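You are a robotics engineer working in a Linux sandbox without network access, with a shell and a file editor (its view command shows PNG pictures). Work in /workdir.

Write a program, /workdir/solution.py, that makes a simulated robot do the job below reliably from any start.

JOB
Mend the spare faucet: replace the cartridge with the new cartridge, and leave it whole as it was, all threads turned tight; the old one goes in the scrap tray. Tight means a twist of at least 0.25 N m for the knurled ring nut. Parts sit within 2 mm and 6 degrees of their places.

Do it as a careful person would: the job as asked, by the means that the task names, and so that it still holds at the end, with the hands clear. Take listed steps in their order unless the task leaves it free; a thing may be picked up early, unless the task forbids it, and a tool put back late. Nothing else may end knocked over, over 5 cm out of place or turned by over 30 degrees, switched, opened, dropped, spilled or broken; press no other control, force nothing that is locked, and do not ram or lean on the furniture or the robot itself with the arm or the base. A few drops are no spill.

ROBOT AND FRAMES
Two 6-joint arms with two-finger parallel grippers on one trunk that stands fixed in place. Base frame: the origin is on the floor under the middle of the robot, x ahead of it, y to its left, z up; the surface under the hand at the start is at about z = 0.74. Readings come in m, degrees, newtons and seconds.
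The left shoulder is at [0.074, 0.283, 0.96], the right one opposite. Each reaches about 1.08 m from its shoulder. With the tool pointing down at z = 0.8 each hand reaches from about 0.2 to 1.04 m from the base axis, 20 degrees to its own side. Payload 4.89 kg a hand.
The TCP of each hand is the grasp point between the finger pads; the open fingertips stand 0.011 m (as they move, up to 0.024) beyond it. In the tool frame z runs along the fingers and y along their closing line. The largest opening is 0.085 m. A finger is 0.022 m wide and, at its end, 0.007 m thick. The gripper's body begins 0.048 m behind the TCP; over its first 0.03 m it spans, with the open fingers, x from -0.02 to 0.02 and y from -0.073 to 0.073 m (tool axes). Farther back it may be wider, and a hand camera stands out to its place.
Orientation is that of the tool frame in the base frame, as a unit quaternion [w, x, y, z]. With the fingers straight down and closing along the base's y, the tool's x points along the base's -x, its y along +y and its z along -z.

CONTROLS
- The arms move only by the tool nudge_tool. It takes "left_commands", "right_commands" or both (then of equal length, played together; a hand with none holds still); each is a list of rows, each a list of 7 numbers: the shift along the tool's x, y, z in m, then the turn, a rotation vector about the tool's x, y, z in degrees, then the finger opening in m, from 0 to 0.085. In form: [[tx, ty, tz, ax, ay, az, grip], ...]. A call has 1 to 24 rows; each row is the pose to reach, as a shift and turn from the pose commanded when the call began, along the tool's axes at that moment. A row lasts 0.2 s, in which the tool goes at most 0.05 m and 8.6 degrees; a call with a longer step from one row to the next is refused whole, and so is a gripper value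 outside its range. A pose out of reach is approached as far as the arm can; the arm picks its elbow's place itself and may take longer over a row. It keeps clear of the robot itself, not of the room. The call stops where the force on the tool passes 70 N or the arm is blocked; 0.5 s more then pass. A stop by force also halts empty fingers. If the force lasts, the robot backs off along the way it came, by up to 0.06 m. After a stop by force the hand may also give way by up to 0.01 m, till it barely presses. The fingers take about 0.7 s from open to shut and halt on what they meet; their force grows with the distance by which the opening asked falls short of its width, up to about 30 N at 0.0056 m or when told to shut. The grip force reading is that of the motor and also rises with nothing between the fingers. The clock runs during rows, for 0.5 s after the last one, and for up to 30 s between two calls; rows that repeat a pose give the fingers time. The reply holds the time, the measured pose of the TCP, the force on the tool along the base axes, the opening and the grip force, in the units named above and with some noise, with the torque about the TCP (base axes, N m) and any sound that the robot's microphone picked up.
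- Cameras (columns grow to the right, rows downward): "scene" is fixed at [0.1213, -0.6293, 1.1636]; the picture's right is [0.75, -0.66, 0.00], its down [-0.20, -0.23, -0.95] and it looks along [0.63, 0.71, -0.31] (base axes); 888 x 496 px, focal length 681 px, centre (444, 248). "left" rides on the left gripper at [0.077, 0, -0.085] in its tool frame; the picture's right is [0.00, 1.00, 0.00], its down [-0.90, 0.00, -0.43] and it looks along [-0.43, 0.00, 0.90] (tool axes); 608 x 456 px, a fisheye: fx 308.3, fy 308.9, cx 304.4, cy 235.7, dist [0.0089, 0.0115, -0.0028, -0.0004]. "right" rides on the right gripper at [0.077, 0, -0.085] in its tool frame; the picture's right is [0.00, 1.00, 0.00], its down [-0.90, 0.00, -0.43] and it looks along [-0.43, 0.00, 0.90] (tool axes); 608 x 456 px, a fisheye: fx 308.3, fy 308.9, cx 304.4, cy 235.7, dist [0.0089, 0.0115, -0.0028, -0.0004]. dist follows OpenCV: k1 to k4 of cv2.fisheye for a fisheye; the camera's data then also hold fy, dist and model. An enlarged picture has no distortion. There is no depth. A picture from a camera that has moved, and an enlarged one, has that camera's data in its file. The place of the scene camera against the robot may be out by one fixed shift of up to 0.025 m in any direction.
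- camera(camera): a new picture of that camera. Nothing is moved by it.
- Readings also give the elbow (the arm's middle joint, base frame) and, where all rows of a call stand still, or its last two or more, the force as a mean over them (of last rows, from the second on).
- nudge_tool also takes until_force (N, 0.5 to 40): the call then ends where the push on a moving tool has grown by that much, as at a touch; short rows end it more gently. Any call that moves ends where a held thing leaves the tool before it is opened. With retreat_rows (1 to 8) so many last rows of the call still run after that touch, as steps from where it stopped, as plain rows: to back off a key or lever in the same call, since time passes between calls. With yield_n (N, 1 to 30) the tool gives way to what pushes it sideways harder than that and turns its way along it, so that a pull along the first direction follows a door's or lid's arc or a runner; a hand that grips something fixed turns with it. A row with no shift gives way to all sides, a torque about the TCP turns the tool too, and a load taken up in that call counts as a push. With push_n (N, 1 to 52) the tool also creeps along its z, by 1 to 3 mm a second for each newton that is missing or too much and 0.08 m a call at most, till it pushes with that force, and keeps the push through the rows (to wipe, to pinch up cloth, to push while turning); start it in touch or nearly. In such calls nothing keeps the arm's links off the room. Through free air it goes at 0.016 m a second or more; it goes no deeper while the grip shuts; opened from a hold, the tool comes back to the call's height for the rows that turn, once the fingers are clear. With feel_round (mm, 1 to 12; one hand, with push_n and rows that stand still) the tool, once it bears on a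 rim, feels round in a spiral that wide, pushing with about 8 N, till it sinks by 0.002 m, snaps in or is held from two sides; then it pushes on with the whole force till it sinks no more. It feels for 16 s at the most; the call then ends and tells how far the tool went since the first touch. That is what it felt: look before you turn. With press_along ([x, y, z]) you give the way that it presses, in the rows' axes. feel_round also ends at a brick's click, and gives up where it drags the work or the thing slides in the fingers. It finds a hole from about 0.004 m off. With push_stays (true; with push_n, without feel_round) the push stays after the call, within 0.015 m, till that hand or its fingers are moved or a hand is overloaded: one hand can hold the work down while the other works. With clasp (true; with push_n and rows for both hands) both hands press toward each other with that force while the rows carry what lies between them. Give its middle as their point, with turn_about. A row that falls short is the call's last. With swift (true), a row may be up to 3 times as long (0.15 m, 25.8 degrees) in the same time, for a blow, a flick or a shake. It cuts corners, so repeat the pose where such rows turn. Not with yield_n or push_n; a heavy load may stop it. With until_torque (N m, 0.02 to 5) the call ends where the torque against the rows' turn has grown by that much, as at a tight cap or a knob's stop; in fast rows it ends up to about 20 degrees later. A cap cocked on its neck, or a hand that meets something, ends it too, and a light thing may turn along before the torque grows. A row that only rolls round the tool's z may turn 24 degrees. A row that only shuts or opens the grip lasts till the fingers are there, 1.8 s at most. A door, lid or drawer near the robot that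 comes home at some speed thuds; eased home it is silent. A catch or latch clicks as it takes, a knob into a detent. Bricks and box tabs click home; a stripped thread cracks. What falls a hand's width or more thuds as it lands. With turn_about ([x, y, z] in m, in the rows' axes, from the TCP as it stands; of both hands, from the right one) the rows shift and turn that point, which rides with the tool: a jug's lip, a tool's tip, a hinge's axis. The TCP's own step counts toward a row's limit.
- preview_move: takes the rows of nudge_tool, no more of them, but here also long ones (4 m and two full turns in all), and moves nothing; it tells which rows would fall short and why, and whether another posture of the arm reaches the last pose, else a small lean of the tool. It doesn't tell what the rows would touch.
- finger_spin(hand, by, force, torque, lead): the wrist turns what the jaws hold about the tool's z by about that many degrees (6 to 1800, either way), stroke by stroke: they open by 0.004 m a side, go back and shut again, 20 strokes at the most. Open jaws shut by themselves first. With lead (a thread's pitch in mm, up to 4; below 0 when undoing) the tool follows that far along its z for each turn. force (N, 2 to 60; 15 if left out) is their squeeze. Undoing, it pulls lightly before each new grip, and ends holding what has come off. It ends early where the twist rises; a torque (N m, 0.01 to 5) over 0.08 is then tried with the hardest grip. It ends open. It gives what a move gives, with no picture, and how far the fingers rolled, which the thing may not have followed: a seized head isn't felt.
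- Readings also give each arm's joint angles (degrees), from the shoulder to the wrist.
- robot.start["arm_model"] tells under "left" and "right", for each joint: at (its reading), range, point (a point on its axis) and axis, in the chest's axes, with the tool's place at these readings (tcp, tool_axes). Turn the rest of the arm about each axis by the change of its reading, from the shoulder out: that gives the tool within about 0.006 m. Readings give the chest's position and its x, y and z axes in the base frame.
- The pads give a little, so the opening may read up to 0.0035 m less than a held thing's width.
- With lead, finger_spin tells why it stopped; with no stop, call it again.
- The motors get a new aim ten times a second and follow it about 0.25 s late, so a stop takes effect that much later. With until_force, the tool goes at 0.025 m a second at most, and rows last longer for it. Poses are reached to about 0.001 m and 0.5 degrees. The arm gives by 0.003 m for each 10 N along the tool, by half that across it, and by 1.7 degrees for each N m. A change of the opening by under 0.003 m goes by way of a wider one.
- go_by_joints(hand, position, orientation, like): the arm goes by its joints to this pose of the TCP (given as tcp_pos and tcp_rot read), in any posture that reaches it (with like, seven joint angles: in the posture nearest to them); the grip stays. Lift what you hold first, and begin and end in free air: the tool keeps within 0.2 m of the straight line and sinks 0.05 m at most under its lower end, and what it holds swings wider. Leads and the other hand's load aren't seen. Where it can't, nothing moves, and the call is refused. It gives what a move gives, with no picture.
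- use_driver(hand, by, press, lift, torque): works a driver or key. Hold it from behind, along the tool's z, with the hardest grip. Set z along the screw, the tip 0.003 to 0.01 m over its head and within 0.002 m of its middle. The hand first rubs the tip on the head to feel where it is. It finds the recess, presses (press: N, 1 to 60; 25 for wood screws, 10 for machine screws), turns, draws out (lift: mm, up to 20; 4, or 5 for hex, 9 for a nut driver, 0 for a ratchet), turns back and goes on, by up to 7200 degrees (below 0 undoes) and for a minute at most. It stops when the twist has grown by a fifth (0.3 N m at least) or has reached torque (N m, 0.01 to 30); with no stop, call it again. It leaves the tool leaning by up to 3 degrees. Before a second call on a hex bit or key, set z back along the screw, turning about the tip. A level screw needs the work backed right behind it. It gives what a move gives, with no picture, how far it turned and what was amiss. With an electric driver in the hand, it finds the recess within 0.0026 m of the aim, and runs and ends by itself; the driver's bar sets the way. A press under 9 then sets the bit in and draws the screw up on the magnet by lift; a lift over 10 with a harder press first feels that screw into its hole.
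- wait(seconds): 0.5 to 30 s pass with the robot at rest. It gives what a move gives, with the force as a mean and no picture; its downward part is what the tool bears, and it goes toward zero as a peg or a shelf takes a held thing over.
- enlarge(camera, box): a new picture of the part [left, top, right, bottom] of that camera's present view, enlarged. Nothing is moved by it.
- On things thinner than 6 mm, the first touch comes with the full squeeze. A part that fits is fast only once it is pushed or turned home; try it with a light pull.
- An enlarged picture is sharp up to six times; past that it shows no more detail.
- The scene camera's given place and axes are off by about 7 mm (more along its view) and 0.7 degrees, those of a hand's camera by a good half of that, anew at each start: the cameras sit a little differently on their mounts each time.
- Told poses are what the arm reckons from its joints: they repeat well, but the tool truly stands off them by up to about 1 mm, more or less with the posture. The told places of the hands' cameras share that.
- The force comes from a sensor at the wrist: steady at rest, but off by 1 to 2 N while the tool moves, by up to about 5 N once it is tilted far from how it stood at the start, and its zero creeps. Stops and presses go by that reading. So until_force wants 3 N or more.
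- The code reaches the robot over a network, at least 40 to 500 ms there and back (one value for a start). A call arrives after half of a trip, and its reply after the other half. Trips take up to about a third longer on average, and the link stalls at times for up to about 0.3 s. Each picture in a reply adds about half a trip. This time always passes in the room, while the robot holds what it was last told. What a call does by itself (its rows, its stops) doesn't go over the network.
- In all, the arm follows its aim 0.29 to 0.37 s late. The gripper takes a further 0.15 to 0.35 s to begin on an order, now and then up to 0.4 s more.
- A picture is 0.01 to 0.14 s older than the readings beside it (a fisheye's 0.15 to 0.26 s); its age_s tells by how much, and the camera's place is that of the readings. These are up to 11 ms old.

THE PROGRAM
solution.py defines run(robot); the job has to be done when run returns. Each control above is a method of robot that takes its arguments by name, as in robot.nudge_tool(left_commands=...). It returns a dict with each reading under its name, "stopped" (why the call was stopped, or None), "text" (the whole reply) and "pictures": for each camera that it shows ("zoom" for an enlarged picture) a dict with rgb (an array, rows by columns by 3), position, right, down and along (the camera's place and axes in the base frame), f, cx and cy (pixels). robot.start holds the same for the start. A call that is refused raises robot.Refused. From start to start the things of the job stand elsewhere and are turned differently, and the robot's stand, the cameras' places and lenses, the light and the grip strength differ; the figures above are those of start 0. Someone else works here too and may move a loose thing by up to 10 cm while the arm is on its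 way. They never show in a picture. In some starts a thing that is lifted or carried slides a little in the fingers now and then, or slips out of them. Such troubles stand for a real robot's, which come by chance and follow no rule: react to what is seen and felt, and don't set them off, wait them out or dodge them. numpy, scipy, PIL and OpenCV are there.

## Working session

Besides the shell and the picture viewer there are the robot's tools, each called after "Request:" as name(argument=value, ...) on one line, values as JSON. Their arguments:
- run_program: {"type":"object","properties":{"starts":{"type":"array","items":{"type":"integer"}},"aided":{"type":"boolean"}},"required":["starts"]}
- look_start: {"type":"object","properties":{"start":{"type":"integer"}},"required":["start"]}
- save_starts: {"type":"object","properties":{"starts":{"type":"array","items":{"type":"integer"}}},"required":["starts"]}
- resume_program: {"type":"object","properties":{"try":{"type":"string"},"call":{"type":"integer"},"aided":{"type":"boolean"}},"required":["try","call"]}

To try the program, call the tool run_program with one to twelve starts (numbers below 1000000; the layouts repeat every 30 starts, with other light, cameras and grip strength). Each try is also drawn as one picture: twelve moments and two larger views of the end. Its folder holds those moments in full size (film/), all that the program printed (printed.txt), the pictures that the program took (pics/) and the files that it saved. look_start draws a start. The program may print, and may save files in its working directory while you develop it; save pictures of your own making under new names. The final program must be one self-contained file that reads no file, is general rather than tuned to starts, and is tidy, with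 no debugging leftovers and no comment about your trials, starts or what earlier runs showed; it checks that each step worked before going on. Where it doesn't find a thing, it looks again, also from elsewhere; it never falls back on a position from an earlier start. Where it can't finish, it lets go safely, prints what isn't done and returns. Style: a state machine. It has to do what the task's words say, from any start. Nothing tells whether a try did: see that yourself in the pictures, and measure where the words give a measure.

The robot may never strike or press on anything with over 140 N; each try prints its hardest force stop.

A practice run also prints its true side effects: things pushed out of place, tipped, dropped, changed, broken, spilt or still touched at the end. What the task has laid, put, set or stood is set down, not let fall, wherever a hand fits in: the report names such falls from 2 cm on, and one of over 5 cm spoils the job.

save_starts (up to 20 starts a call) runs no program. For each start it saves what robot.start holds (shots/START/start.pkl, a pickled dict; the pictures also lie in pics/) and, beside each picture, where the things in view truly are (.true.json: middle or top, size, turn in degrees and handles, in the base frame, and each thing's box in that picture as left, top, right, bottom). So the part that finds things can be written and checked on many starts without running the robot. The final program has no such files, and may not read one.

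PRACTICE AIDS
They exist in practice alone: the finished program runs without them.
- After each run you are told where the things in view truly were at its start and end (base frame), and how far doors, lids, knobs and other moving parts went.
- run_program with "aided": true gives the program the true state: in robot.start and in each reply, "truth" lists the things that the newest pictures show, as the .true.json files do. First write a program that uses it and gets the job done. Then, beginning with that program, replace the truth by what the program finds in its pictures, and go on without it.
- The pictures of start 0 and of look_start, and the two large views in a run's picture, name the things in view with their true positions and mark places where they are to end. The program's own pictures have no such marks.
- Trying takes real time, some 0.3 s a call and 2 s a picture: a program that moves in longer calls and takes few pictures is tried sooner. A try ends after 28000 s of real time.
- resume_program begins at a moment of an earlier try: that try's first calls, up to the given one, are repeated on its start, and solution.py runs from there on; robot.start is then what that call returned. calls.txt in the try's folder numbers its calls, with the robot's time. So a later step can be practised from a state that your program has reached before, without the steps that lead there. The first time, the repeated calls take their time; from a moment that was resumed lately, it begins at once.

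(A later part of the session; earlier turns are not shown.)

```bash
cd /workdir && cat src/p7_job*
```

```text
# ---------------------------------------------------------------- the job

LOOKOUTS = [(0.66, 0.06), (0.66, 0.3), (0.68, -0.28), (0.45, 0.18), (0.45, -0.18), (0.8, 0.18), (0.8, -0.16),
            (0.5, 0.5), (0.5, -0.52), (0.8, 0.45), (0.8, -0.45), (0.36, 0.0)]
FIXTURES = [(LEAFLET, range(-18, 19, 3), (0.7, 1.02), (-0.25, 0.25)),
            (PARTS_TRAY, range(-24, 25, 3), (0.5, 0.95), (0.15, 0.6))]
ENGAGED = 900  # degrees of thread that the nut holds by, at the least
TIGHT = 0.45  # N m
HOLD_DOWN = 10  # N left on a snapped part, so that the opening fingers cannot pull it off
GIVE = 0.38 * MM  # for each N of push
PATIENCE = 18  # setbacks for each part
LOST = 6  # setbacks that a vain search counts as


class Unfinished(Exception):
    """The job cannot be carried on."""


def box_round(point, radius):
    return point + grid((-radius, radius), (-radius, radius))


class Job:
    """A state machine: each state is a method that returns the next one."""

    def __init__(self, robot):
        readings = dict(robot.start)
        self.troubles = Setback, robot.Refused
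        self.hands = [Hand(robot, side, readings) for side in ('left', 'right')]
        self.hand = self.hands[1]
        self.faucet = self.tray = self.part = self.room = None
        self.fixtures = []
        self.fitted = [OLD, NUT, DOME, LEVER]
        self.places = {}
        self.hints = {}
        self.scrapped = False
        self.setbacks = collections.Counter()
        self.attempts = 0
        self.tried = []
        self.examined = []

    def run(self):
        state = self.choose
        while state:
            try:
                state = state()
            except self.troubles as trouble:
                print(f'{state.__name__}: {trouble}')
                state = self.recover(trouble)
            except Unfinished as trouble:
                print(f'Stopping: {trouble}.')
                state = self.finish

    # ------------------------------------------------------------ states

    def recover(self, trouble):
        """Books a setback, after which a loose part has to be looked for anew, and picks the next state."""
        self.setbacks[self.part] += 1
        if self.part in self.places:
            self.hints[self.part] = self.places.pop(self.part).p
        elif isinstance(trouble, Dropped):
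            self.hints[self.part] = self.hand.pose.p
        if self.setbacks[self.part] > PATIENCE + 4:
            return self.finish
        return self.park if self.hand.load else self.withdraw

    def withdraw(self):
        """Opens the empty fingers and backs them out."""
        hand = self.hand
        if hand.opening <= max(0, hand.width - MM):
            hand.fingers(min(0.085, hand.width + 0.02))
        hand.back_out(0.012)
        return self.choose

    def choose(self):
        """Picks the part that is next to be moved."""
        self.room = None
        if self.faucet is None:
            return self.look_round
        if OLD in self.fitted:
            astray = [part for part in ASSEMBLY[len(self.fitted):]
                      if part not in self.places or self.on_faucet(self.places[part])]
            self.part = astray[0] if astray else self.fitted[-1]
        elif not self.scrapped and self.setbacks[OLD] < (PATIENCE if self.fitted == ASSEMBLY else PATIENCE / 2):
            self.part = OLD
        elif self.fitted != ASSEMBLY:
            self.part = ASSEMBLY[len(self.fitted)]
        else:
            return self.inspect
        if self.setbacks[self.part] > PATIENCE:
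            raise Unfinished(f'too many setbacks with the {self.part.name}')
        return self.grasp if self.part in self.fitted or self.part in self.places else self.search

    def look_round(self):
        """Finds the faucet and the large things that the hands have to keep clear of."""
        view = next(self.lookouts(LOOKOUTS[0]))
        found = [(shape, fit_fixture(view, shape, *spans)) for shape, *spans in FIXTURES]
        self.fixtures = [(shape, pose) for shape, pose in found if pose]
        self.search_faucet()
        return self.choose

    def search(self):
        """Looks for the part: on the faucet if it was lost there, then all over the table."""
        part = self.part
        hint = self.hints.get(part, np.array(LOOKOUTS[1]))
        place = self.seen_on_faucet(part) if length(hint[:2] - self.faucet.p[:2]) < 0.05 else None
        guesses = (guess for view in self.lookouts(hint) for guess in self.likely_places(view, hint))
        place = place or next(filter(None, map(self.examine, guesses)), None)
        if place is None:
            self.examined = []
            self.setbacks[part] += LOST - 1
            raise Setback(f'the {part.name} is nowhere to be seen')
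        self.places[part] = place
        return self.choose

    def grasp(self):
        """Takes hold of a standing part from above, looking at it from there and again between the open fingers."""
        part = self.part
        place = self.faucet * part.seat if part in self.fitted else self.places[part]
        hand = self.employ(place.p, prefer='right' if part is OLD else 'left')
        hand.opening, above = part.grip.opening, None
        self.attempts += 1
        for _ in range(5):
            goal = self.plan_grasp(place)
            if goal is None:
                return self.turn_up
            if above and length((goal.p - above.p)[:2]) < 0.01 and abs(wrap(tool_yaw(goal) - tool_yaw(above))) < 15:
                break
            above = goal.shifted(UP * max(TRAVEL - goal.p[2], 0.035))
            hand.travel(above)
            place = self.locate(place, [self.look_at(place)])
        else:
            raise Setback(f'the {part.name} does not keep its place')
        self.approach(goal)
        seen = self.locate(place, [self.look_at(place)])
        miss = (seen.p - place.p + goal.p - hand.pose.p) * [1, 1, 0]
        if length(miss) > 6 * MM or part.period and abs(wrap(seen.yaw - place.yaw, part.period)) > 10:
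            raise Setback(f'the {part.name} is not between the fingers')
        if length(miss) > 1.2 * MM:
            hand.go(hand.pose.shifted(miss))
        backwards = part is LEVER and goal.R[:, 0] @ place.R[:, 0] > 0
        self.shut_on(part.spare_grips[0] if backwards else part.grip, goal, place)
        return self.unscrew if part is NUT and self.on_faucet(place) else self.lift

    def turn_up(self):
        """Takes a part that lies badly, at such a slant that it can be set down better."""
        self.setbacks[self.part] += 1
        plan = self.come_at(plan_slanted) if self.attempts < 6 else None
        if plan is None:
            return self.shove
        self.shut_on(*plan, self.places[self.part])
        return self.lift

    def shove(self):
        """Pushes a part that the fingers cannot get round toward the open, with their tips."""
        self.attempts = 0
        plan = self.come_at(plan_shove)
        if plan is None:
            raise Setback(f'there is no room to get at the {self.part.name}')
        tips, start = plan
        for _ in range(4):
            if not self.hand.go(start.shifted(tips.stroke), step=2 * MM, touch=5):
                break
        self.hand.go(start, step=5 * MM)
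        self.hints[self.part] = self.places.pop(self.part).p + tips.stroke
        self.examined = []
        return self.withdraw

    def unscrew(self):
        """Turns the nut off in long strokes, till a light pull finds it free."""
        hand = self.hand
        hand.load = None
        undone = 0 if NUT in self.fitted else ENGAGED
        for count in range(9):
            if undone >= ENGAGED and self.pulls_free():
                hand.take(NUT, NUT.grip, hand.grasp)
                return self.lift
            if count == 0:
                self.break_loose()
            else:
                hand.fingers(0.058)
                hand.roll(hand.wrist(hand.pose) + WRIST)
                hand.fingers(0.0)
            stroke = WRIST - hand.wrist(hand.pose)
            hand.roll(-stroke, -PITCH * stroke / 360)
            undone += stroke
            if abs(hand.width - NUT.grip.width) > 3 * MM:
                raise Setback('the fingers have lost the nut')
        raise Setback('the nut does not come free')

    def lift(self):
        """Draws the part off gently, making sure that nothing else comes with it."""
        hand, part = self.hand, self.part
        start, before, fitted = hand.pose, hand.push, part in self.fitted
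        if fitted:
            self.fitted.remove(part)
        self.places.pop(part, None)
        self.hints[part] = start.p
        if self.on_faucet(start * hand.grasp):
            hand.sink(-14 * MM)
            caught = hand.push - before < -6
        else:
            shift = way_out(part, start * hand.grasp, hand.grip, start, self.obstacles())
            hand.go(start.shifted(UP * 4 * MM), step=2 * MM, touch=4)
            aside = hand.pose if shift is None else hand.pose.shifted(shift * [1, 1, 0])
            caught = hand.go(aside, aside.shifted(UP * 0.04), step=4 * MM, touch=5)
        if caught:
            hand.go(Pose([*hand.pose.p[:2], start.p[2]], start.R), step=2 * MM, touch=8)
            hand.release()
            if fitted:
                self.fitted.append(part)
            raise Setback(f'the {part.name} does not come away')
        hand.go(raised(hand.pose, LOW if self.room else TRAVEL), step=0.02)
        if hand.awkward or OLD in self.fitted:
            return self.park
        if part is OLD:
            return self.scrap
        return self.fit if hand.reaches(self.faucet.p) else self.park

    def park(self):
        """Sets the held part down on a free spot of the table, as near upright as the way it is held allows."""
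        hand, part = self.hand, self.part
        (view, wish), self.room = self.room or self.look_for_room(), None
        self.see_load(hand.look(self.load_points()))
        stance = part.stances[stance_costs(part, hand.grip, hand.grasp).argmin() if hand.awkward else 0]
        place = plan_place(hand, stance, view, wish, self.obstacles())
        if place is None:
            raise Setback('there is no free spot on the table')
        self.set_down(place)
        return self.withdraw

    def scrap(self):
        """Stands the old cartridge in the scrap tray, and looks that it stays there."""
        hand = self.hand
        for _ in range(4):
            aim = self.tray or self.search_tray()
            if length((hand.over(aim.p) - aim.p)[:2]) > 0.025:
                raise Setback('the scrap tray is out of reach')
            hand.travel(tool_pose(hand.over(aim.p)))
            self.tray = fit_tray(hand.look())
            if self.tray and length(self.tray.p - aim.p) < 0.01:
                self.see_load(hand.look(self.load_points()))
                held = hand.pose * hand.grasp
                self.set_down(Pose(hand.over(self.tray.p, TABLE), aligning(held.R[:, 2], UP) @ held.R))
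                hand.back_out(0.012)
                self.see_scrap()
                return self.choose
        raise Setback('the scrap tray does not keep its place')

    def fit(self):
        """Lowers the held part onto the faucet, aiming anew and a little aside if it catches, and presses it home."""
        hand, part = self.hand, self.part
        for offset in ((0, 0), (0, 0), (1.5, 0), (-1.5, 0), (0, 1.5), (0, -1.5)):
            self.see_load(self.over_faucet())
            held = hand.pose * hand.grasp
            twist = wrap(held.yaw - self.faucet.yaw, part.period) if part.period else 0.0
            seat = (self.faucet * part.seat).carry([offset[0] * MM, offset[1] * MM, THREAD * (part is NUT)])
            hand.clicks = []
            if self.slide_in(Pose(seat, about_z(-twist) @ aligning(held.R[:, 2], UP) @ held.R) * hand.grasp.inverse()):
                break
        else:
            raise Setback(f'the {part.name} does not go on')
        before, depth = hand.push, 0.0
        while depth == 0 or part.snaps and not hand.snapped and depth < 12 * MM:
            hand.sink(5 * MM)
            depth += 5 * MM
        press = hand.push - before
        if press < 3:
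            raise Setback(f'there is nothing under the {part.name}')
        hand.sink(-GIVE * max(0, press - HOLD_DOWN * part.snaps))
        hand.release()
        self.hints[part] = self.faucet.p
        return self.tighten if part is NUT else self.check

    def tighten(self):
        """Runs the nut down with a light grip, then turns it tight in small steps."""
        hand = self.hand
        for _ in range(3):
            for _ in range(7):
                hand.roll(hand.wrist(hand.pose) - WRIST)
                hand.fingers(NUT.grip.width - 3 * MM)
                hand.sink(1.5 * MM)
                snug = hand.roll(2 * WRIST, PITCH * WRIST / 180, rate=15, until_torque=0.15)
                hand.fingers(0.06)
                if snug:
                    break
                hand.sink(-1.5 * MM)
            else:
                break
            hand.roll(hand.wrist(hand.pose) - wrap(self.faucet.yaw - hand.heading(hand.pose.p)))
            if self.turn_tight():
                return self.check
        raise Setback('the nut does not turn tight')

    def check(self):
        """Makes sure that the part sits where it belongs."""
        hand, part = self.hand, self.part
        hand.back_out(0.02)
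        place = self.seen_on_faucet(part)
        if place is None:
            raise Setback(f'the {part.name} is not on the faucet')
        off = (self.faucet * part.seat).inverse() * place
        askew = part.period and abs(wrap(off.yaw, part.period)) > 5
        loose = part.snaps and not hand.snapped and (hand.clicks or self.setbacks[part] < 4)
        if length(off.p) > 2.6 * MM or off.tilt > 4 or askew or loose:
            raise Setback(f'the {part.name} is not home')
        self.fitted.append(part)
        return self.choose

    def inspect(self):
        """Makes sure that the old cartridge still stands in the tray."""
        self.part = OLD
        if self.scrapped:
            self.see_scrap()
        return self.finish

    def finish(self):
        """Lets go of everything, takes the hands away and tells what is left undone."""
        hand = self.hand
        for step in (self.park, self.park, self.lay_down, self.withdraw, hand.rest):
            try:
                if hand.load or step in (self.withdraw, hand.rest):
                    step()
            except self.troubles as trouble:
                self.setbacks[self.part] += 1
                print(f'While leaving: {trouble}')
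        undone = [f'the {part.name} is not fitted anew' for part in ASSEMBLY
                  if OLD in self.fitted or part not in self.fitted]
        undone += ['the old cartridge is not in the scrap tray'] * (not self.in_tray())
        print('Not done: ' + '; '.join(undone) + '.' if undone else 'The faucet is mended.')
        return None

    # ------------------------------------------------------------ looking
< truncated lines 336-451 >
...eens
        if hand.load or cover:
            view.screens = screens + [(hand.load.shape, hand.pose * hand.grasp) if hand.load
                                      else (cover.shape, self.faucet * cover.seat)]
        score, pose = fit_faucet(view, faucet_shape(self.fitted), self.faucet, 0.02)
        if score > SURE:
            self.faucet = Pose([pose.p[0], pose.p[1], TABLE], pose.R)
            if len(self.fitted) == 1 and not cover:
                self.see_cartridge(view)
        view.screens = screens
        return score > SURE

    def see_cartridge(self, view):
        """Makes sure that a cartridge which no nut holds down has not been drawn out by mishap."""
        seat = self.faucet * NEW.seat
        view.screens = [*view.screens, (BODY, self.faucet)]
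        _, _, in_sight = view.edges(CARTRIDGE, seat, 1.5 * MM)
        if in_sight > 0.4 and settle([view], CARTRIDGE, seat, [0.5, 0.5, 0.5, 0, 0, 2])[0] < 0.48:
            self.hints[self.fitted.pop()] = self.faucet.p
            raise Setback('the cartridge is no longer in the faucet')

    def over_faucet(self, cover=None):
        """Brings the hand over the faucet, wherever that is now, and gives the picture from there."""
        hand = self.hand
        for _ in range(4):
            above = tool_pose(hand.over(self.faucet.p), self.faucet.yaw + (50 * self.variation() if cover else 0))
            hand.travel(above)
            points = self.faucet_points(cover)
            view = hand.look(np.vstack([points, self.load_points()]) if hand.load else points)
            if not self.see_faucet(view, cover):
                self.search_faucet()
                self.use(hand)
            elif length((self.faucet.p - above.p)[:2]) < 0.006:
                return view
        raise Setback('the hand does not get over the faucet')

    def seen_on_faucet(self, part):
        """The pose of a part that sits, or lies loose, on top of those that are fitted."""
        self.employ(self.faucet.p, prefer=self.hand.side).opening = part.grip.opening
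        views = [self.over_faucet(cover=part)]
        views[0].screens.append((faucet_shape(self.fitted), self.faucet))
        seat = self.faucet * part.seat
        spread = [0.3, 0.3, 2, 1, 1, 2]
        found = seek(views, part.shape, [seat.shifted(UP * rise * MM) for rise in (0, 2, 4, 6)], 0, spread, 3)
        if part.period:
            found = polish(views, part.shape, found, spread, lambda pose: turned(pose, (-2.5, 2.5)))
        if found[0] < 0.75:
            guesses = [seat.shifted(UP * rise, lean) * Pose(R=about_z(yaw))
                       for rise in np.linspace(5 * MM, part.entry + 3 * MM, 4) for yaw in part.yaws(30)
                       for lean in ((0, 0, 0), (12, 0, 0), (-12, 0, 0), (0, 12, 0), (0, -12, 0))]
            found = best([found, fit_part(views, part, guesses, 0.008, tilt=6, tries=6)])
        return found[1] if found[0] > SURE else None

    def see_load(self, view):
        """Measures how the part sits in the fingers, as it may have slid."""
        hand, part, views = self.hand, self.hand.load, [view]
        tool, spread = hand.pose, [2, 2, 0.7, 1, 2, 3]
        axes = tool.R[:, [0, 2, 1]] * [1, 1, -1]
        pad, known = Pose(UP * 0.012), tool * hand.grasp
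        kept = settle(views, part.shape, known, spread, axes=axes)
        guesses = [tool * pad * Pose(R=turn([0, lean, 0])) * pad.inverse() * hand.grasp for lean in range(-24, 25, 6)]
        found = polish(views, part.shape, seek(views, part.shape, guesses, 0.012, spread, 4, axes), spread,
                       restarts(view, part, tool.R[:, 1]), axes)
        score, pose = found if found[0] > kept[0] + 0.03 else kept
        slid = known.inverse() * pose
        if score > 0.55 and (length(slid.p) > 2.5 * MM or length(turn_vector(slid.R)) > 3):
            hand.grasp = tool.inverse() * pose

    def see_scrap(self):
        """Looks whether the old cartridge stands in the scrap tray."""
        self.scrapped, place = False, self.places[OLD]
        hand = self.employ(place.p, prefer='right')
        hand.travel(tool_pose(hand.over(place.p)))
        self.locate(place, [self.look_at(place)])
        self.tray = fit_tray(hand.look()) or self.tray
        self.scrapped = self.in_tray()
        if not self.scrapped:
            raise Setback('the old cartridge is not in the tray')

    def look_at(self, place):
        """An enlarged view of the part that is thought to be at that place."""
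        if self.part in self.fitted:
            return self.hand.look(self.faucet_points())
        hull = place.carry(self.part.shape.hull)
        return self.hand.look(np.vstack([box_round(point, 0.018) for point in hull[::5]]), self.things()[:1])

    def views_round(self, place):
        """Two enlarged views of the part, from either side of it."""
        hand, middle, yaw, views = self.hand, place.carry(self.part.middle), 60 * self.variation(), []
        hand.opening = 0.085
        for side in (hand.sign, -hand.sign):
            post = middle + about_z(yaw) @ [0, 0.07 * side, 0]
            hand.travel(tool_pose(hand.over(post, max(TRAVEL, middle[2] + 0.11)), yaw))
            views.append(hand.look(box_round(middle, self.part.radius + 0.015), self.things()[:1]))
        return views

    def locate(self, place, views):
        """Measures anew the part that is thought to be at that place."""
        part = self.part
        if part in self.fitted:
            if not self.see_faucet(views[0]):
                self.withdraw()
                self.search_faucet()
                raise Setback('the faucet is not where it was')
            return self.faucet * part.seat
        score, pose = fit_part(views, part, [place], 0.02, tilt=3 * (place.tilt > 3))
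        if score < part.sure - 0.05:
            raise Setback(f'the {part.name} is not where it was')
        self.places[part] = rested(part, pose)
        return self.places[part]

    def likely_places(self, view, hint):
        """Poses in which the part may lie in a lookout's view, the best first; each blob is enlarged for that."""
        part, things = self.part, self.things()
        view.screens += things
        spots = [(strength - 0.2 * length(point[:2] - hint[:2]) - 0.3 * self.occupied(point), point)
                 for strength, point in blobs(view, things)
                 if sum(length((point - other)[:2]) < 0.03 for other in self.examined) < 2]
        found = []
        for _, point in ranked(spots)[:5]:
            zoom = self.hand.look(box_round(point, max(0.055, 2 * part.radius)), things[:1])
            score, pose = best(fit_rests([zoom], part, part.rests, point, max(0.035, part.radius)))
            if score > 0.38 and right_colour([zoom], part, pose):
                found.append((score, pose))
                if score > 0.68:
                    break
        return [pose for _, pose in distinct(found, 0.03, 2)]

    def examine(self, guess):
        """The pose of the part if two close views find it near the guess, else None."""
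        part, middle = self.part, guess.carry(self.part.middle)
        self.examined.append(middle)
        nearest = min(self.hands, key=lambda hand: length((middle - hand.base)[:2]))
        self.employ(nearest.over(middle), prefer=self.hand.side)
        views = self.views_round(guess)
        score, pose = identify(views, part, middle, 0.028)
        score *= right_colour(views, part, pose)
        if score > CERTAIN:
            self.examined.pop()
        least = CERTAIN if self.occupied(pose.carry(part.middle)) else part.sure
        return pose if score > least - 0.06 * (self.setbacks[part] // LOST) else None

    def occupied(self, point):
        """Whether another part is known to lie there."""
        return any(np.hypot(*(place.carry(part.shape.hull) - point).T[:2]).min() < 0.015
                   for part, place in self.places.items())

    def on_faucet(self, place):
        return place.p[2] > TABLE + 0.075

    def in_tray(self):
        if self.tray is None or OLD not in self.places:
            return False
        return bool((np.abs(self.tray.local(self.places[OLD].carry(OLD.middle))[:2]) < [0.055, 0.045]).all())

    # ------------------------------------------------------------ handling

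    def obstacles(self):
        """Points on all that is known to stand on the table, but for the part that is being moved."""
        parts = [(part.shape, place) for part, place in self.places.items() if part is not self.part]
        return np.vstack([pose.carry(shape.hull) for shape, pose in self.things() + parts])

    def plan_grasp(self, place):
        """The tool's pose for taking the part from above, or None if it lies badly for that or that keeps failing."""
        if self.part in self.fitted:
            return fitting_pose(self.part, place)
        if self.on_faucet(place):
            return plan_from_above(self.hand, self.part, place, np.empty((0, 3)), self.faucet.yaw)
        if self.attempts > 3:
            return None
        return plan_from_above(self.hand, self.part, place, self.obstacles(), 40 * self.variation())

    def come_at(self, planner):
        """Brings a hand to a badly lying part as the planner sees fit; gives the (grip, tool pose), or None."""
        def whim(hand, tool):
            repeats = sum(other is hand and length(pose.p - tool.p) < 0.02 and np.trace(pose.R.T @ tool.R) > 2.85
                          for other, pose in self.tried)
            return 15 * (hand is not self.hand) + 50 * repeats

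        part = self.part
        plan = planner(self.hands, part, self.places[part], self.obstacles(), whim)
        if plan:
            self.ready(plan[0])
            self.room = self.look_for_room()
            place = self.locate(self.places[part], self.views_round(self.places[part]))
            plan = planner([self.hand], part, place, self.obstacles(), whim)
        if plan is None:
            return None
        hand, grip, goal = plan
        self.tried.append((hand, goal))
        hand.opening = grip.opening
        hand.travel((goal * Pose(-UP * APPROACH)).shifted(UP * 0.1))
        self.approach(goal)
        return grip, goal

    def approach(self, goal):
        """Brings the open fingers round the part, feeling for anything in their way."""
        hand, raised = self.hand, goal.shifted(UP * 4 * MM)
        near = raised * Pose(-UP * min(APPROACH, hand.pose.p[2] - raised.p[2]))
        if hand.go(near, step=0.03, touch=6) or hand.go(raised, goal, step=3 * MM, touch=5):
            if length(hand.pose.p - goal.p) > 5 * MM:
                raise Setback(f'the fingers met something on the way to the {self.part.name}')
            hand.sink(-MM)

    def shut_on(self, grip, goal, place):
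        """Shuts the fingers on the part, for whose place the tool's goal was planned."""
        hand = self.hand
        hand.fingers(0.0)
        if abs(hand.width - grip.width) > 3.5 * MM:
            raise Setback(f'the fingers did not shut on the {self.part.name}')
        reached = Pose([goal.p[0], goal.p[1], hand.pose.p[2]], goal.R)
        hand.take(self.part, grip, reached.inverse() * place)
        self.examined, self.attempts = [], 0

    def set_down(self, place):
        """Lowers the held part till the surface at that place bears it, and lets go."""
        hand, part = self.hand, self.part
        goal = place * hand.grasp.inverse()
        hand.travel(goal.shifted(UP * 0.04), self.obstacles())
        touched = (hand.go(goal.shifted(UP * 0.012), step=0.005, touch=5)
                   or hand.go(goal.shifted(-UP * 0.012), step=1.5 * MM, touch=4))
        if not touched or hand.pose.p[2] > goal.p[2] + (0.02 if hand.awkward else 0.009):
            raise Setback(f'the {part.name} did not come to stand')
        self.hints[part] = place.p
        if not hand.awkward:
            self.places[part] = Pose([*(hand.pose * hand.grasp).p[:2], place.p[2]], place.R)
        hand.release()

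    def lay_down(self):
        """Lowers the held part onto whatever is under it, and lets go."""
        self.hand.go(self.hand.pose.shifted(UP * (TABLE - self.hand.pose.p[2])), step=3 * MM, touch=4)
        self.hand.release()

    def slide_in(self, goal):
        """Lowers the held part toward its seat; backs out and tells so if it stays on a rim."""
        hand = self.hand
        start = goal.shifted(UP * (self.part.entry + 7 * MM))
        hand.go(start, step=0.008)
        hand.go(start)
        idle = hand.force
        for _ in range(6):
            hand.go(Pose([*hand.pose.p[:2], goal.p[2] - 3 * MM], goal.R), step=1.5 * MM, touch=4)
            if hand.pose.p[2] < goal.p[2] + 4 * MM:
                return True
            if not self.ease_past(idle):
                break
        hand.go(hand.pose.shifted(UP * (start.p[2] - hand.pose.p[2])), step=2.5 * MM)
        return False

    def ease_past(self, idle):
        """Presses the caught part lightly and gives way where a chamfer pushes it aside; tells whether it sinks."""
        hand = self.hand
        below = hand.pose.p[2] - 1.5 * MM
        hand.sink(4 * MM)
        for _ in range(3):
            aside = (hand.force - idle) * [1, 1, 0]
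            if hand.pose.p[2] < below or length(aside) < 1.5:
                break
            hand.shift(aside / length(aside) * MM)
        return hand.pose.p[2] < below

    def break_loose(self):
        """Starts the tight nut slowly, bearing down on it so that the faucet does not turn along."""
        hand = self.hand
        for press in (4 * MM, 7 * MM, 10 * MM):
            hand.sink(press)
            hand.roll(-12, rate=2)
            hand.roll(-6, rate=6)
            loose = abs(hand.twist) < 0.2
            hand.sink(-press)
            if loose:
                break

    def pulls_free(self):
        """Whether the nut follows a light pull; if not, the hand eases off again."""
        hand, before = self.hand, self.hand.push
        hand.sink(-3 * MM)
        free = hand.push - before > -2.5
        if not free:
            hand.sink(3 * MM)
        return free

    def turn_tight(self):
        """Grips the snug nut hard and turns it by small steps till the twist is well over the least asked."""
        hand = self.hand
        if not self.see_faucet(hand.look(self.faucet_points(NUT)), NUT):
            raise Setback('the faucet is not where it was')
        hand.go(Pose(fitting_pose(NUT, self.faucet * NUT.seat).p, hand.pose.R))
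        idle = hand.twist
        hand.fingers(0.0)
        hand.sink(5 * MM)
        most = 0.0
        for _ in range(10):
            hand.roll(3)
            twists = [hand.twist]
            for _ in range(2):
                hand.wait()
                twists.append(hand.twist)
            most = max(most, np.median(twists) - idle)
            if most > TIGHT:
                break
        hand.fingers(0.06)
        hand.sink(-5 * MM)
        return most > 0.33


def run(robot):
    Job(robot).run()
```

```bash
cd /workdir && sed -n 334,455p src/p7_job.py
```

```text
    # ------------------------------------------------------------ looking

    def variation(self):
        """0 at first, then 1 and -1 as setbacks come, so that a step isn't repeated in just the same way."""
        return (self.setbacks[self.part] + 1) % 3 - 1

    def use(self, hand):
        """Makes way for that hand by taking the other one aside."""
        if hand is not self.hand:
            self.hand.rest()
            self.hand = hand
        return hand

    def ready(self, hand):
        """Brings in that hand, with its camera set true."""
        if self.use(hand).mount is None:
            self.calibrate()
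        return hand

    def employ(self, point, prefer):
        """Brings in a hand that reaches the point."""
        hands = [hand for hand in self.hands if hand.reaches(point)]
        if not hands:
            raise Setback('neither hand reaches that far')
        return self.ready(max(hands, key=lambda hand: hand.side == prefer))

    def things(self):
        """The (shape, pose) of the faucet, the fixtures and the scrap tray, as far as they are known."""
        things = [(faucet_shape(self.fitted), self.faucet), *self.fixtures, (SCRAP_TRAY, self.tray)]
        return [(shape, pose) for shape, pose in things if pose]

    def lookouts(self, hint):
        """Views of the table from one place after another, those near the hint first."""
        for x, y in sorted(LOOKOUTS, key=lambda post: length(np.subtract(post, hint[:2]))):
            post = tool_pose([x, y, LOOKOUT])
            if not self.hand.load:
                self.use(self.hands[y < 0]).opening = 0.085
            if self.hand.reaches(post.p):
                self.hand.travel(post)
                view = self.hand.look()
                self.tray = fit_tray(view) or self.tray
                yield view

    def look_for_room(self):
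        """A view of the table before the faucet, and the place there where a part is best set down."""
        hand = self.hand
        wish = np.array([max(0.44, self.faucet.p[0] - 0.21), 0.5 * self.faucet.p[1] + 0.07 * self.variation(), TABLE])
        hand.travel(tool_pose(hand.over(wish + [0.03, 0, 0], TRAVEL if hand.load and not hand.awkward else HIGH)))
        return hand.look(screens=[(hand.load.shape, hand.pose * hand.grasp)] if hand.load else []), wish

    def search_faucet(self):
        shape = faucet_shape(self.fitted)
        rests = turned(Pose(UP * TABLE), range(0, 360, 10))
        shifts = grid(np.arange(0.4, 0.98, 0.008), np.arange(-0.35, 0.42, 0.008))
        for view in self.lookouts(self.faucet.p if self.faucet else LOOKOUTS[0]):
            for guess in scan(view, shape, rests, shifts, 0.008, 6):
                score, pose = seek([view], shape, turned(guess, (-5, 0, 5)), 0.012, [6, 6, 6, 0, 0, 4], 1)
                if score > 0.5:
                    score, pose = fit_faucet(self.hand.look(pose.carry(shape.hull)), shape, pose, 0.01, doubt=6)
                    if score > 0.55:
                        self.faucet = Pose([pose.p[0], pose.p[1], TABLE], pose.R)
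                        return
        raise Unfinished('the faucet is nowhere to be seen')

    def search_tray(self):
        for _ in self.lookouts(LOOKOUTS[2]):
            if self.tray:
                return self.tray
        self.setbacks[OLD] += LOST - 1
        raise Setback('the scrap tray is nowhere to be seen')

    def calibrate(self):
        """Finds how the camera truly sits on the hand, from three views round the faucet."""
        hand, shape = self.hand, faucet_shape(self.fitted)
        above = hand.over(self.faucet.p, TRAVEL + 0.015)
        hand.travel(tool_pose(above, hand.heading(above)))
        views, seen = [], []
        for angle in (0, 85, -170):
            hand.roll(angle)
            views.append(hand.look(self.faucet.carry(shape.hull)))
            score, pose = fit_faucet(views[-1], shape, self.faucet, 0.025, doubt=8)
            if score < 0.5:
                self.search_faucet()
                raise Setback('the faucet is not where it was')
            seen.append(pose)
        slopes = np.vstack([np.c_[-view.told.R, np.eye(3)[:, :2]] for view in views])
        *shift, x, y = np.linalg.lstsq(slopes, np.concatenate([pose.p - UP * TABLE for pose in seen]), rcond=None)[0]

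        def mount(change):
            return Pose(shift + change[:3], turn(change[3:6]))

        def faucet(change):
            return Pose([x + change[6], y + change[7], TABLE], about_z(change[8]) @ seen[0].R)

        change = adjust(lambda c: [(view, view.told * mount(c), shape, faucet(c)) for view in views],
                        [3 * MM] * 3 + [0.4] * 3 + [3 * MM, 3 * MM, 1], np.array([3, 2.5, 2, 1.5, 1, 0.7, 0.6]) * MM)
        if min(match([view], shape, faucet(change)) for view in views) < SURE:
            raise Setback('the views of the faucet do not agree')
        hand.mount, self.faucet = mount(change), faucet(change)
        hand.roll(hand.wrist(hand.pose) - wrap(self.faucet.yaw - hand.heading(above)))

    def faucet_points(self, cover=None):
        """Points that span the faucet's stem and plate, with the part that may cover it."""
        hull = faucet_shape(self.fitted).hull
        points = self.faucet.carry(hull[hull[:, 0] > -0.086])
        if cover:
            points = np.vstack([points, (self.faucet * cover.seat).carry(cover.shape.hull[::3] * [0.3, 1, 1.5])])
        return points

    def load_points(self):
        hand = self.hand
        hull = hand.grasp.carry(hand.load.shape.hull)
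        return hand.pose.carry(np.vstack([hull[np.abs(hull[:, 0]) < 0.045] + [dx, 0, 0] for dx in (-0.008, 0.008)]))

    def see_faucet(self, view, cover=None):
        """Measures the faucet's place anew in that view; tells whether it is still there."""
        hand, screens = self.hand, view.screens
        if hand.load or cover:
            view.screens = screens + [(hand.load.shape, hand.pose * hand.grasp) if hand.load
                                      else (cover.shape, self.faucet * cover.seat)]
        score, pose = fit_faucet(view, faucet_shape(self.fitted), self.faucet, 0.02)
```

```bash
cd /workdir && cat src/p5_hand.py src/p2_parts.py
```

```text
# ---------------------------------------------------------------- the hands

DOWN = np.diag([-1.0, 1.0, -1.0])
LOW, TRAVEL, HIGH, LOOKOUT = (TABLE + height for height in (0.08, 0.2, 0.26, 0.34))
APPROACH = 0.05
REACH, ACROSS = 0.888, 55
WRIST = 162


class Setback(Exception):
    """A step didn't work and may be tried again."""


class Dropped(Setback):
    """The held part has left the fingers."""


def tool_pose(position, yaw=0.0, lean=(0, 0, 0)):
    """A tool pose with the fingers down, turned by yaw and then tipped by the rotation vector lean."""
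    return Pose(position, turn(lean) @ about_z(yaw) @ DOWN)


def tool_lean(pose):
    return turn_vector(aligning(-UP, pose.R[:, 2]))


def tool_yaw(pose):
    return bearing(turn(-tool_lean(pose)) @ -pose.R[:, 0])


def raised(pose, level):
    return pose.shifted(UP * max(0, level - pose.p[2]))


def finger_blocks(width):
    """Spans in mm of the palm and the fingers in the tool frame."""
    half, tip = width / MM / 2, 24 - 13 * (width / 0.085) ** 2.8
    blocks = [((-21, 21), (-73, 73), (-90, -46))]
    for side in (-1, 1):
        for x, inner, outer, end in ((11.5, half - 0.5, half + 8, tip), (14, half + 6, half + 20, tip - 20),
                                     (20, half + 4, min(73, half + 38), tip - 42)):
            blocks.append(((-x, x), sorted((side * inner, side * outer)), (-60, end)))
    return blocks


@functools.lru_cache
def hand_blocks(width):
    """Spans in m of the fingers, the palm, the wrist and the camera."""
    return np.array(finger_blocks(width) + [((-42, 42), (-45, 45), (-90, -76)), ((40, 102), (-25, 25), (-90, -72))]) * MM


@functools.lru_cache
def hand_corners(grip):
    """The corners of the hand, both shut on that grip and open."""
    return np.array([corner for width in (grip.width, grip.opening) for block in hand_blocks(width)
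                     for corner in itertools.product(block[0], block[1], block[2, 1:])])


def clearance(tool, width, points):
    """The gap between points and the hand as it comes along its z to that pose."""
    spans, local = hand_blocks(width), tool.local(points)[:, None]
    gaps = np.maximum(np.maximum(spans[:, :2, 0] - local[..., :2], local[..., :2] - spans[:, :2, 1]), 0)
    return np.hypot(gaps[..., 0], gaps[..., 1])[local[..., 2] < spans[:, 2, 1]].min(initial=1.0)


class Hand:
    """One arm with its gripper and camera."""

    def __init__(self, robot, side, readings):
        self.robot, self.side, self.readings = robot, side, readings
        self.sign = 1 if side == 'left' else -1
        self.base = np.add(robot.start['chest position'], robot.start['arm_model'][side]['point'][0])
        self.lens = View(robot.start['pictures'][side])
        self.bracket = self.pose.inverse() * self.lens.told
        self.mount = None
        self.opening = 0.085
        self.load = self.grip = self.grasp = self.grasp_width = None
        self.clicks = []

    # ------------------------------------------------------------ readings and reach

    def read(self, name):
        return np.array(self.readings[f'{self.side}_{name}'], float)

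    @property
    def pose(self):
        w, x, y, z = self.read('tcp_rot')
        return Pose(self.read('tcp_pos'), Rotation.from_quat([x, y, z, w]).as_matrix())

    @property
    def width(self):
        return float(self.read('width'))

    @property
    def force(self):
        return self.read('contact_force')

    @property
    def push(self):
        return float(self.force[2])

    @property
    def twist(self):
        return float(self.read('ft_torque')[2])

    @property
    def snapped(self):
        """Whether a part was last heard to snap on rather than to pop off."""
        return self.clicks[-1:] == ['snap']

    @property
    def awkward(self):
        """Whether it holds a part otherwise than by the grip for fitting."""
        return bool(self.load) and self.grip is not self.load.grip

    def heading(self, point):
        """The bearing of the arm's plane with the wrist over that point."""
        line = (point - self.base)[:2]
        return bearing(line) + self.sign * math.degrees(math.asin(0.133 / max(length(line), 0.2)))

    def posture(self, pose):
        """The axes of the arm's plane, and the centres of the wrist's outer and inner joint, for a tool pose."""
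        outer = pose.p - 0.242 * pose.R[:, 2]
        plane = about_z(self.heading(outer))
        link = np.cross(pose.R[:, 2], plane[:, 1])
        return plane, outer, outer - 0.1 * link / length(link)

    def wrist(self, pose):
        """How far the wrist is rolled from the middle of its range in that pose."""
        _, outer, inner = self.posture(pose)
        return bearing((inner - outer) @ pose.R)

    def manages(self, pose, obstacles):
        """Whether the arm can take up the pose, with its wrist clear of the table, the obstacles and the other arm."""
        plane, outer, inner = self.posture(pose)
        forearm = inner + self.sign * 0.133 * plane[:, 1]
        return (0.25 < length(forearm - self.base) < 0.812 and abs(self.wrist(pose)) < 145
                and inner[2] > TABLE + 0.11 and outer[0] > 0.22 and self.sign * outer[1] > -0.2
                and self.sign * bearing(outer - self.base) > length(tool_lean(pose)) - 112
                and all(np.linalg.norm(obstacles - joint, axis=1).min() > 0.085 for joint in (outer, inner, forearm)))

    def passes(self, start, goal, obstacles):
        """Whether the hand and its load get from one pose to the other well clear of the table and the obstacles."""
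        outline = np.vstack([hand_corners(self.grip), self.grasp.carry(self.load.shape.hull[::3])])
        around = cKDTree(obstacles)
        return all(pose.carry(outline)[:, 2].min() > TABLE + 0.025 and self.manages(pose, obstacles)
                   and min(around.query(pose.carry(outline))[0].min(), clearance(pose, self.grip.width, obstacles)) > 0.025
                   for pose in [start, *self.line(start, goal, 0.015)])

    def rehearse(self, *goals):
        """Whether the robot's own preview finds the way through these goals within the arm's reach."""
        start = self.pose
        lines = [self.line(*ends, 0.05) for ends in zip((start, *goals), goals)]
        stride = math.ceil(sum(map(len, lines)) / (24 - len(lines)))
        steps = [start.inverse() * pose for line in lines for pose in line[::-stride][::-1]]
        reply = self.robot.preview_move(**self.commands((step.p, turn_vector(step.R)) for step in steps))
        return 'fall short' not in reply['text']

    def attains(self, tool):
        """Whether the arm gets down to that pose along its fingers, and straight up from it."""
        near = tool * Pose(-UP * APPROACH)
        return self.rehearse(raised(self.pose, HIGH), raised(near, HIGH), near, tool, raised(tool, HIGH))

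    def reaches(self, point):
        line = (point - self.base)[:2]
        return 0.25 < length(line) < REACH and self.sign * bearing(line) > -ACROSS

    def over(self, point, height=TRAVEL):
        """The place at that height and within reach that is nearest to being over the point."""
        line = (point - self.base)[:2]
        toward = about_z(self.sign * max(self.sign * bearing(line), 1 - ACROSS))[:2, 0]
        return np.append(self.base[:2] + toward * np.clip(line @ toward, 0.28, REACH - 0.002), height)

    # ------------------------------------------------------------ moving

    def note(self, reply):
        self.readings.update(reply)
        self.clicks += re.findall('snap|pop', ' '.join(re.findall('heard.*', reply['text'])))
        if self.load and self.width < 0.7 * self.grasp_width:
            part, self.load = self.load, None
            raise Dropped(f'the {part.name} slipped out of the fingers')
        return reply

    def commands(self, rows):
        return {f'{self.side}_commands': [[*map(float, (*shift, *spin, self.opening))] for shift, spin in rows]}

    def play(self, rows, **options):
        """Plays rows of (shift, turn); tells whether a touch or a twist ended them."""
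        reply = self.note(self.robot.nudge_tool(**self.commands(rows), **options))
        if reply['stopped'] and not options:
            raise Setback(f"the {self.side} arm was stopped: {reply['stopped']}")
        return bool(reply['stopped'])

    def wait(self):
        self.note(self.robot.wait(seconds=0.5))

    def line(self, start, goal, step):
        """Poses that lead to the goal, the way round that the wrist can turn."""
        (yaw, lean), (goal_yaw, goal_lean) = ((tool_yaw(pose), tool_lean(pose)) for pose in (start, goal))
        before, after = (bearing(self.posture(pose)[0][:, 0]) + self.wrist(pose) for pose in (start, goal))
        swing = after - before + wrap(goal_yaw - yaw - after + before)
        count = math.ceil(max(length(goal.p - start.p) / step, (abs(swing) + length(goal_lean - lean)) / 8, 0.5))
        return [tool_pose(start.p + t * (goal.p - start.p), yaw + t * swing, lean + t * (goal_lean - lean))
                for t in np.arange(1, count + 1) / count]

    def go(self, *goals, step=0.035, touch=None):
        """Moves through the goals; tells whether it touched something on the way."""
        start = self.pose
        path = [pose for ends in zip((start, *goals), goals) for pose in self.line(*ends, step)]
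        while path:
            steps = [start.inverse() * pose for pose in path[:24]]
            rows = list(itertools.takewhile(lambda row: length(row[1]) < 165, ((s.p, turn_vector(s.R)) for s in steps)))
            if self.play(rows, **({'until_force': touch} if touch else {})):
                return True
            start, path = path[len(rows) - 1], path[len(rows):]
        if length(self.pose.p - goals[-1].p) > 0.012:
            raise Setback(f'the {self.side} arm fell short of its goal')
        return False

    def travel(self, goal, obstacles=None):
        """Moves to the goal at a height at which nothing is in the way; if the obstacles are given, as low as may be."""
        ends = self.pose, goal
        level = HIGH if self.awkward or any(length(tool_lean(pose)) > 30 for pose in ends) else TRAVEL
        if obstacles is not None:
            level = next((low for low in np.arange(LOW, level, 0.02)
                          if self.passes(*(raised(pose, low) for pose in ends), obstacles)), level)
        vias = [raised(pose, level) for pose in ends if pose.p[2] < level - 0.006]
        self.go(*vias, goal, step=0.025 if self.load else 0.04)

    def shift(self, way):
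        """Shifts the commanded pose, also against a contact, and lets the force settle."""
        count = max(1, math.ceil(length(way) / (2.5 * MM) - 1e-6))
        self.play([(way @ self.pose.R * min(1, k / count), (0, 0, 0)) for k in range(1, count + 3)])

    def sink(self, depth):
        self.shift(-UP * depth)

    def back_out(self, step):
        """Draws back along the fingers, as far as the arm can go on upward from there."""
        if self.pose.p[2] < TRAVEL - 0.006:
            backs = [self.pose * Pose(-UP * min(way, TRAVEL - self.pose.p[2])) for way in (APPROACH, APPROACH / 2, 0)]
            back = next((back for back in backs[:-1] if self.rehearse(back, raised(back, TRAVEL))), backs[-1])
            self.go(back, raised(back, TRAVEL), step=step)

    def roll(self, angle, advance=0.0, rate=24, **options):
        """Rolls about the tool's z, clockwise from above, and goes along it."""
        count = max(1, math.ceil(abs(angle) / rate))
        return self.play([((0, 0, advance * k / count), (0, 0, angle * k / count)) for k in range(1, count + 1)],
                         **options)

    def fingers(self, opening):
        self.opening = opening
        self.play([((0, 0, 0), (0, 0, 0))])

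    def take(self, part, grip, grasp):
        """Notes that the fingers hold the part by that grip; grasp is its pose in the tool frame."""
        self.load, self.grip, self.grasp, self.grasp_width = part, grip, grasp, self.width

    def release(self):
        """Lets go in two steps, so that a round part comes to rest between the fingers."""
        self.load = None
        self.fingers(self.width + 6 * MM)
        self.fingers(self.grip.opening)

    def rest(self):
        self.travel(tool_pose([0.5, 0.44 * self.sign, LOOKOUT]))

    def look(self, points=None, screens=()):
        """The camera's whole view, or an enlarged one of those points; screens may stand before what it is to show."""
        self.wait()
        if points is None:
            picture = self.note(self.robot.camera(camera=self.side))['pictures'][self.side]
        else:
            uv = self.lens.project(points, self.pose * self.bracket * (self.mount or Pose()))
            middle, half = (uv.min(0) + uv.max(0)) / 2, np.clip(np.ptp(uv, axis=0).max() / 2 + 10, 55, 228)
            corner = np.clip(middle - half, 0, self.lens.size - 2 * half)
            box = [int(value) for value in (*corner, *(corner + 2 * half))]
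            picture = self.note(self.robot.enlarge(camera=self.side, box=box))['pictures']['zoom']
        fingers = Shape(*[Block(*spans, 'none') for spans in finger_blocks(self.width)])
        return View(picture, self.mount, [(fingers, self.pose), *screens])


# ---------------------------------------------------------------- the faucet and its parts
# Each frame has z up from the foot of the thing; spout and handle point along -x.

def disc(radius, x, y, z):
    return Lathe([(0, -1), (radius, -1), (radius, 0), (0, 0)], [(radius, 0)]), Pose(np.array([x, y, z]) * MM)


def bar(radius, start, end):
    """A round bar in the plane y = 0."""
    start, span = np.array(start, float), np.subtract(end, start)
    section = [(0, 0), (radius, 0), (radius, length(span)), (0, length(span))]
    return Lathe(section, []), Pose(start * MM, turn([0, math.degrees(math.atan2(span[0], span[2])), 0]))


def rim(x, y, height):
    """The four walls of a tray."""
    walls = [((-x / 2, x / 2), (side * y / 2 - 1, side * y / 2 + 1)) for side in (-1, 1)]
    walls += [((side * x / 2 - 1, side * x / 2 + 1), (-y / 2, y / 2)) for side in (-1, 1)]
    return Shape(*[Block(*wall, (0, height), 'top') for wall in walls])


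class Grip:
    """A place to hold a part by (mm), its width there, and the closing line unless any round its axis will do."""

    def __init__(self, point, width, line=None):
        self.point, self.width, self.line = np.array(point) * MM, width * MM, line
        self.opening = max(0.045, self.width + 0.018)


class Part:
    """A part of the faucet and the way to handle it; lengths are given in mm.

    seat: height of its foot when fitted; entry: how far above that it first engages;
    grips: the one for fitting it, then those for turning it up; poses: the ways it may lie, as turns from upright;
    leans: turns from which it tips upright by itself; period: the turn after which it looks the same, 0 if round;
    sure: the match at which it counts as seen."""

    def __init__(self, name, shape, seat, entry, grips, poses, leans=(), period=0, snaps=False, sure=SURE):
        self.name, self.shape, self.period, self.snaps, self.sure = name, shape, period, snaps, sure
        self.grip, *self.spare_grips = grips
        self.seat, self.entry = Pose(UP * seat * MM), entry * MM
        self.middle = (shape.hull.min(0) + shape.hull.max(0)) / 2
        self.radius = np.linalg.norm(shape.hull - self.middle, axis=1).max()
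        self.rests = [self.resting(about_z(yaw) @ pose) for pose in [np.eye(3), *poses]
                      for yaw in (np.arange(0, 360, 7.5) if period == 360 or abs(pose[2, 2]) < 0.9 else [0])]
        rolled = [pose @ about_z(spin) for pose in poses for spin in (range(0, 360, 10) if pose is ON_EDGE else [0])]
        self.stances = [self.resting(orientation) for orientation in [np.eye(3), *leans, *rolled]]
        self.stance_ups = np.array([stance.R[2] for stance in self.stances])
        self.stance_heights = np.array([stance.p[2] for stance in self.stances])

    def resting(self, orientation):
        """Its pose on the table in that orientation, with its middle over the origin."""
        middle = orientation @ self.middle
        return Pose([-middle[0], -middle[1], TABLE - (self.shape.hull @ orientation[2]).min()], orientation)

    def yaws(self, step):
        return np.arange(0, self.period, step) if self.period else [0]


ON_EDGE, INVERTED = turn([0, 90, 0]), turn([180, 0, 0])
BODY = Shape(
    Block((-85, 44.7), (-85, 85), (0, 9), 'top'),
    Lathe([(0, 9), (26.5, 9), (26.5, 98.5), (25, 100), (20.7, 100), (20.7, 111), (19.7, 112), (18.3, 111),
           (18.3, 84), (0, 84)], [(26.5, 98.5), (20.7, 111), (18.3, 111)]),
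    bar(11.5, (-22, 0, 47), (-116, 0, 70.5)),
    Block((-131, -112), (-11, 11), (52, 82), 'none'))
CARTRIDGE = Shape(
    Lathe([(0, 0), (16, 0), (17.5, 1.5), (17.5, 35.5), (12, 35.5), (12, 48.4), (0, 48.4)],
          [(17.5, 1.5), (17.5, 29.5), (17.5, 35.5), (12, 48.4)]),
    Block((-4.5, 4.5), (-4.5, 4.5), (48.4, 69)),
    Block((-2.3, 2.3), (17, 20.3), (20.7, 26.3)),
    Block((-2.3, 2.3), (-20.3, -17), (20.7, 26.3)))
OLD, NEW = (Part(name, CARTRIDGE, seat=84, entry=28, period=180, sure=sure, poses=[ON_EDGE],
                 grips=[Grip((0, 0, 60), 9, (0, 1, 0)), Grip((0, 0, 46.5), 24)])
            for name, sure in (('old cartridge', SURE - 0.08), ('new cartridge', SURE)))
NUT = Part('ring nut', Shape(
    Lathe([(21, 0), (24, 0), (24, 16.5), (23, 18), (12.7, 18), (12.7, 14.5), (21, 14.5)],
          [(21, 0), (24, 0), (23, 18), (12.7, 18), (12.7, 14.5)])),
    seat=106, entry=16, sure=SURE + 0.05, poses=[ON_EDGE, INVERTED],
    grips=[Grip((0, 0, 8.5), 47.5), Grip((0, 0, 9), 47.5)])
DOME = Part('dome', Shape(
    Lathe([(24.4, 0), (26.5, 0), (26.5, 25), (24.5, 28.5), (15.25, 32.75), (13.25, 29.75), (24.4, 24.5)],
          [(24.4, 0), (26.5, 0), (26.5, 25), (24.5, 28.5), (15.25, 32.75), (13.25, 29.75), (24.4, 24.5)])),
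    seat=100, entry=24, snaps=True, sure=SURE + 0.05, poses=[ON_EDGE, INVERTED],
    grips=[Grip((0, 0, 13), 52), Grip((0, 0, 14), 52)])
LEVER = Part('lever', Shape(
    Lathe([(0, 0), (21.7, 0), (21.7, 18.7), (18.75, 22), (0, 22)], [(21.7, 0), (21.7, 18.7), (18.75, 22)]),
    Block((-86.5, -20), (-9.2, 9.2), (13, 18.5), 'front'),
    Block((-6.5, 6.5), (-6.5, 6.5), (-0.1, 0), 'top'),
    Block((-4.8, 4.8), (-4.8, 4.8), (-0.1, 0), 'top'),
    disc(2.3, -9, -4, 22), disc(2.3, -9, 4, 22)),
    seat=138, entry=16, period=360, snaps=True, sure=SURE + 0.07,
    poses=[INVERTED, turn([0, -8, 0]) @ turn([90, 0, 0]), turn([0, -8, 0]) @ turn([-90, 0, 0])],
    leans=[turn([0, -tilt, 0]) @ about_z(side) for tilt in (45, 50, 55) for side in range(90, 271, 15)],
    grips=[Grip((0, 0, 9), 43.6, (0, 1, 0)), Grip((0, 0, 10), 43.6, (0, 1, 0)), Grip((0, 0, 11), 22, (0, 0, 1)),
           Grip((-72, 0, 15.5), 18.4, (0, 1, 0)), Grip((-66, 0, 15.5), 6, (0, 0, 1))])
ASSEMBLY = [NEW, NUT, DOME, LEVER]
PITCH = 1.5 * MM
THREAD = 4.5 * MM

LEAFLET = Shape((Block((0, 327), (-210, 210), (-10, 0), 'top'), Pose(R=turn([0, -54, 0]))))
PARTS_TRAY = rim(328, 258, 13)
SCRAP_TRAY = rim(128, 108, 20)


def faucet_shape(parts):
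    shape = BODY
    for part in parts:
        shape = shape.joined(part.shape, part.seat)
    return shape
```

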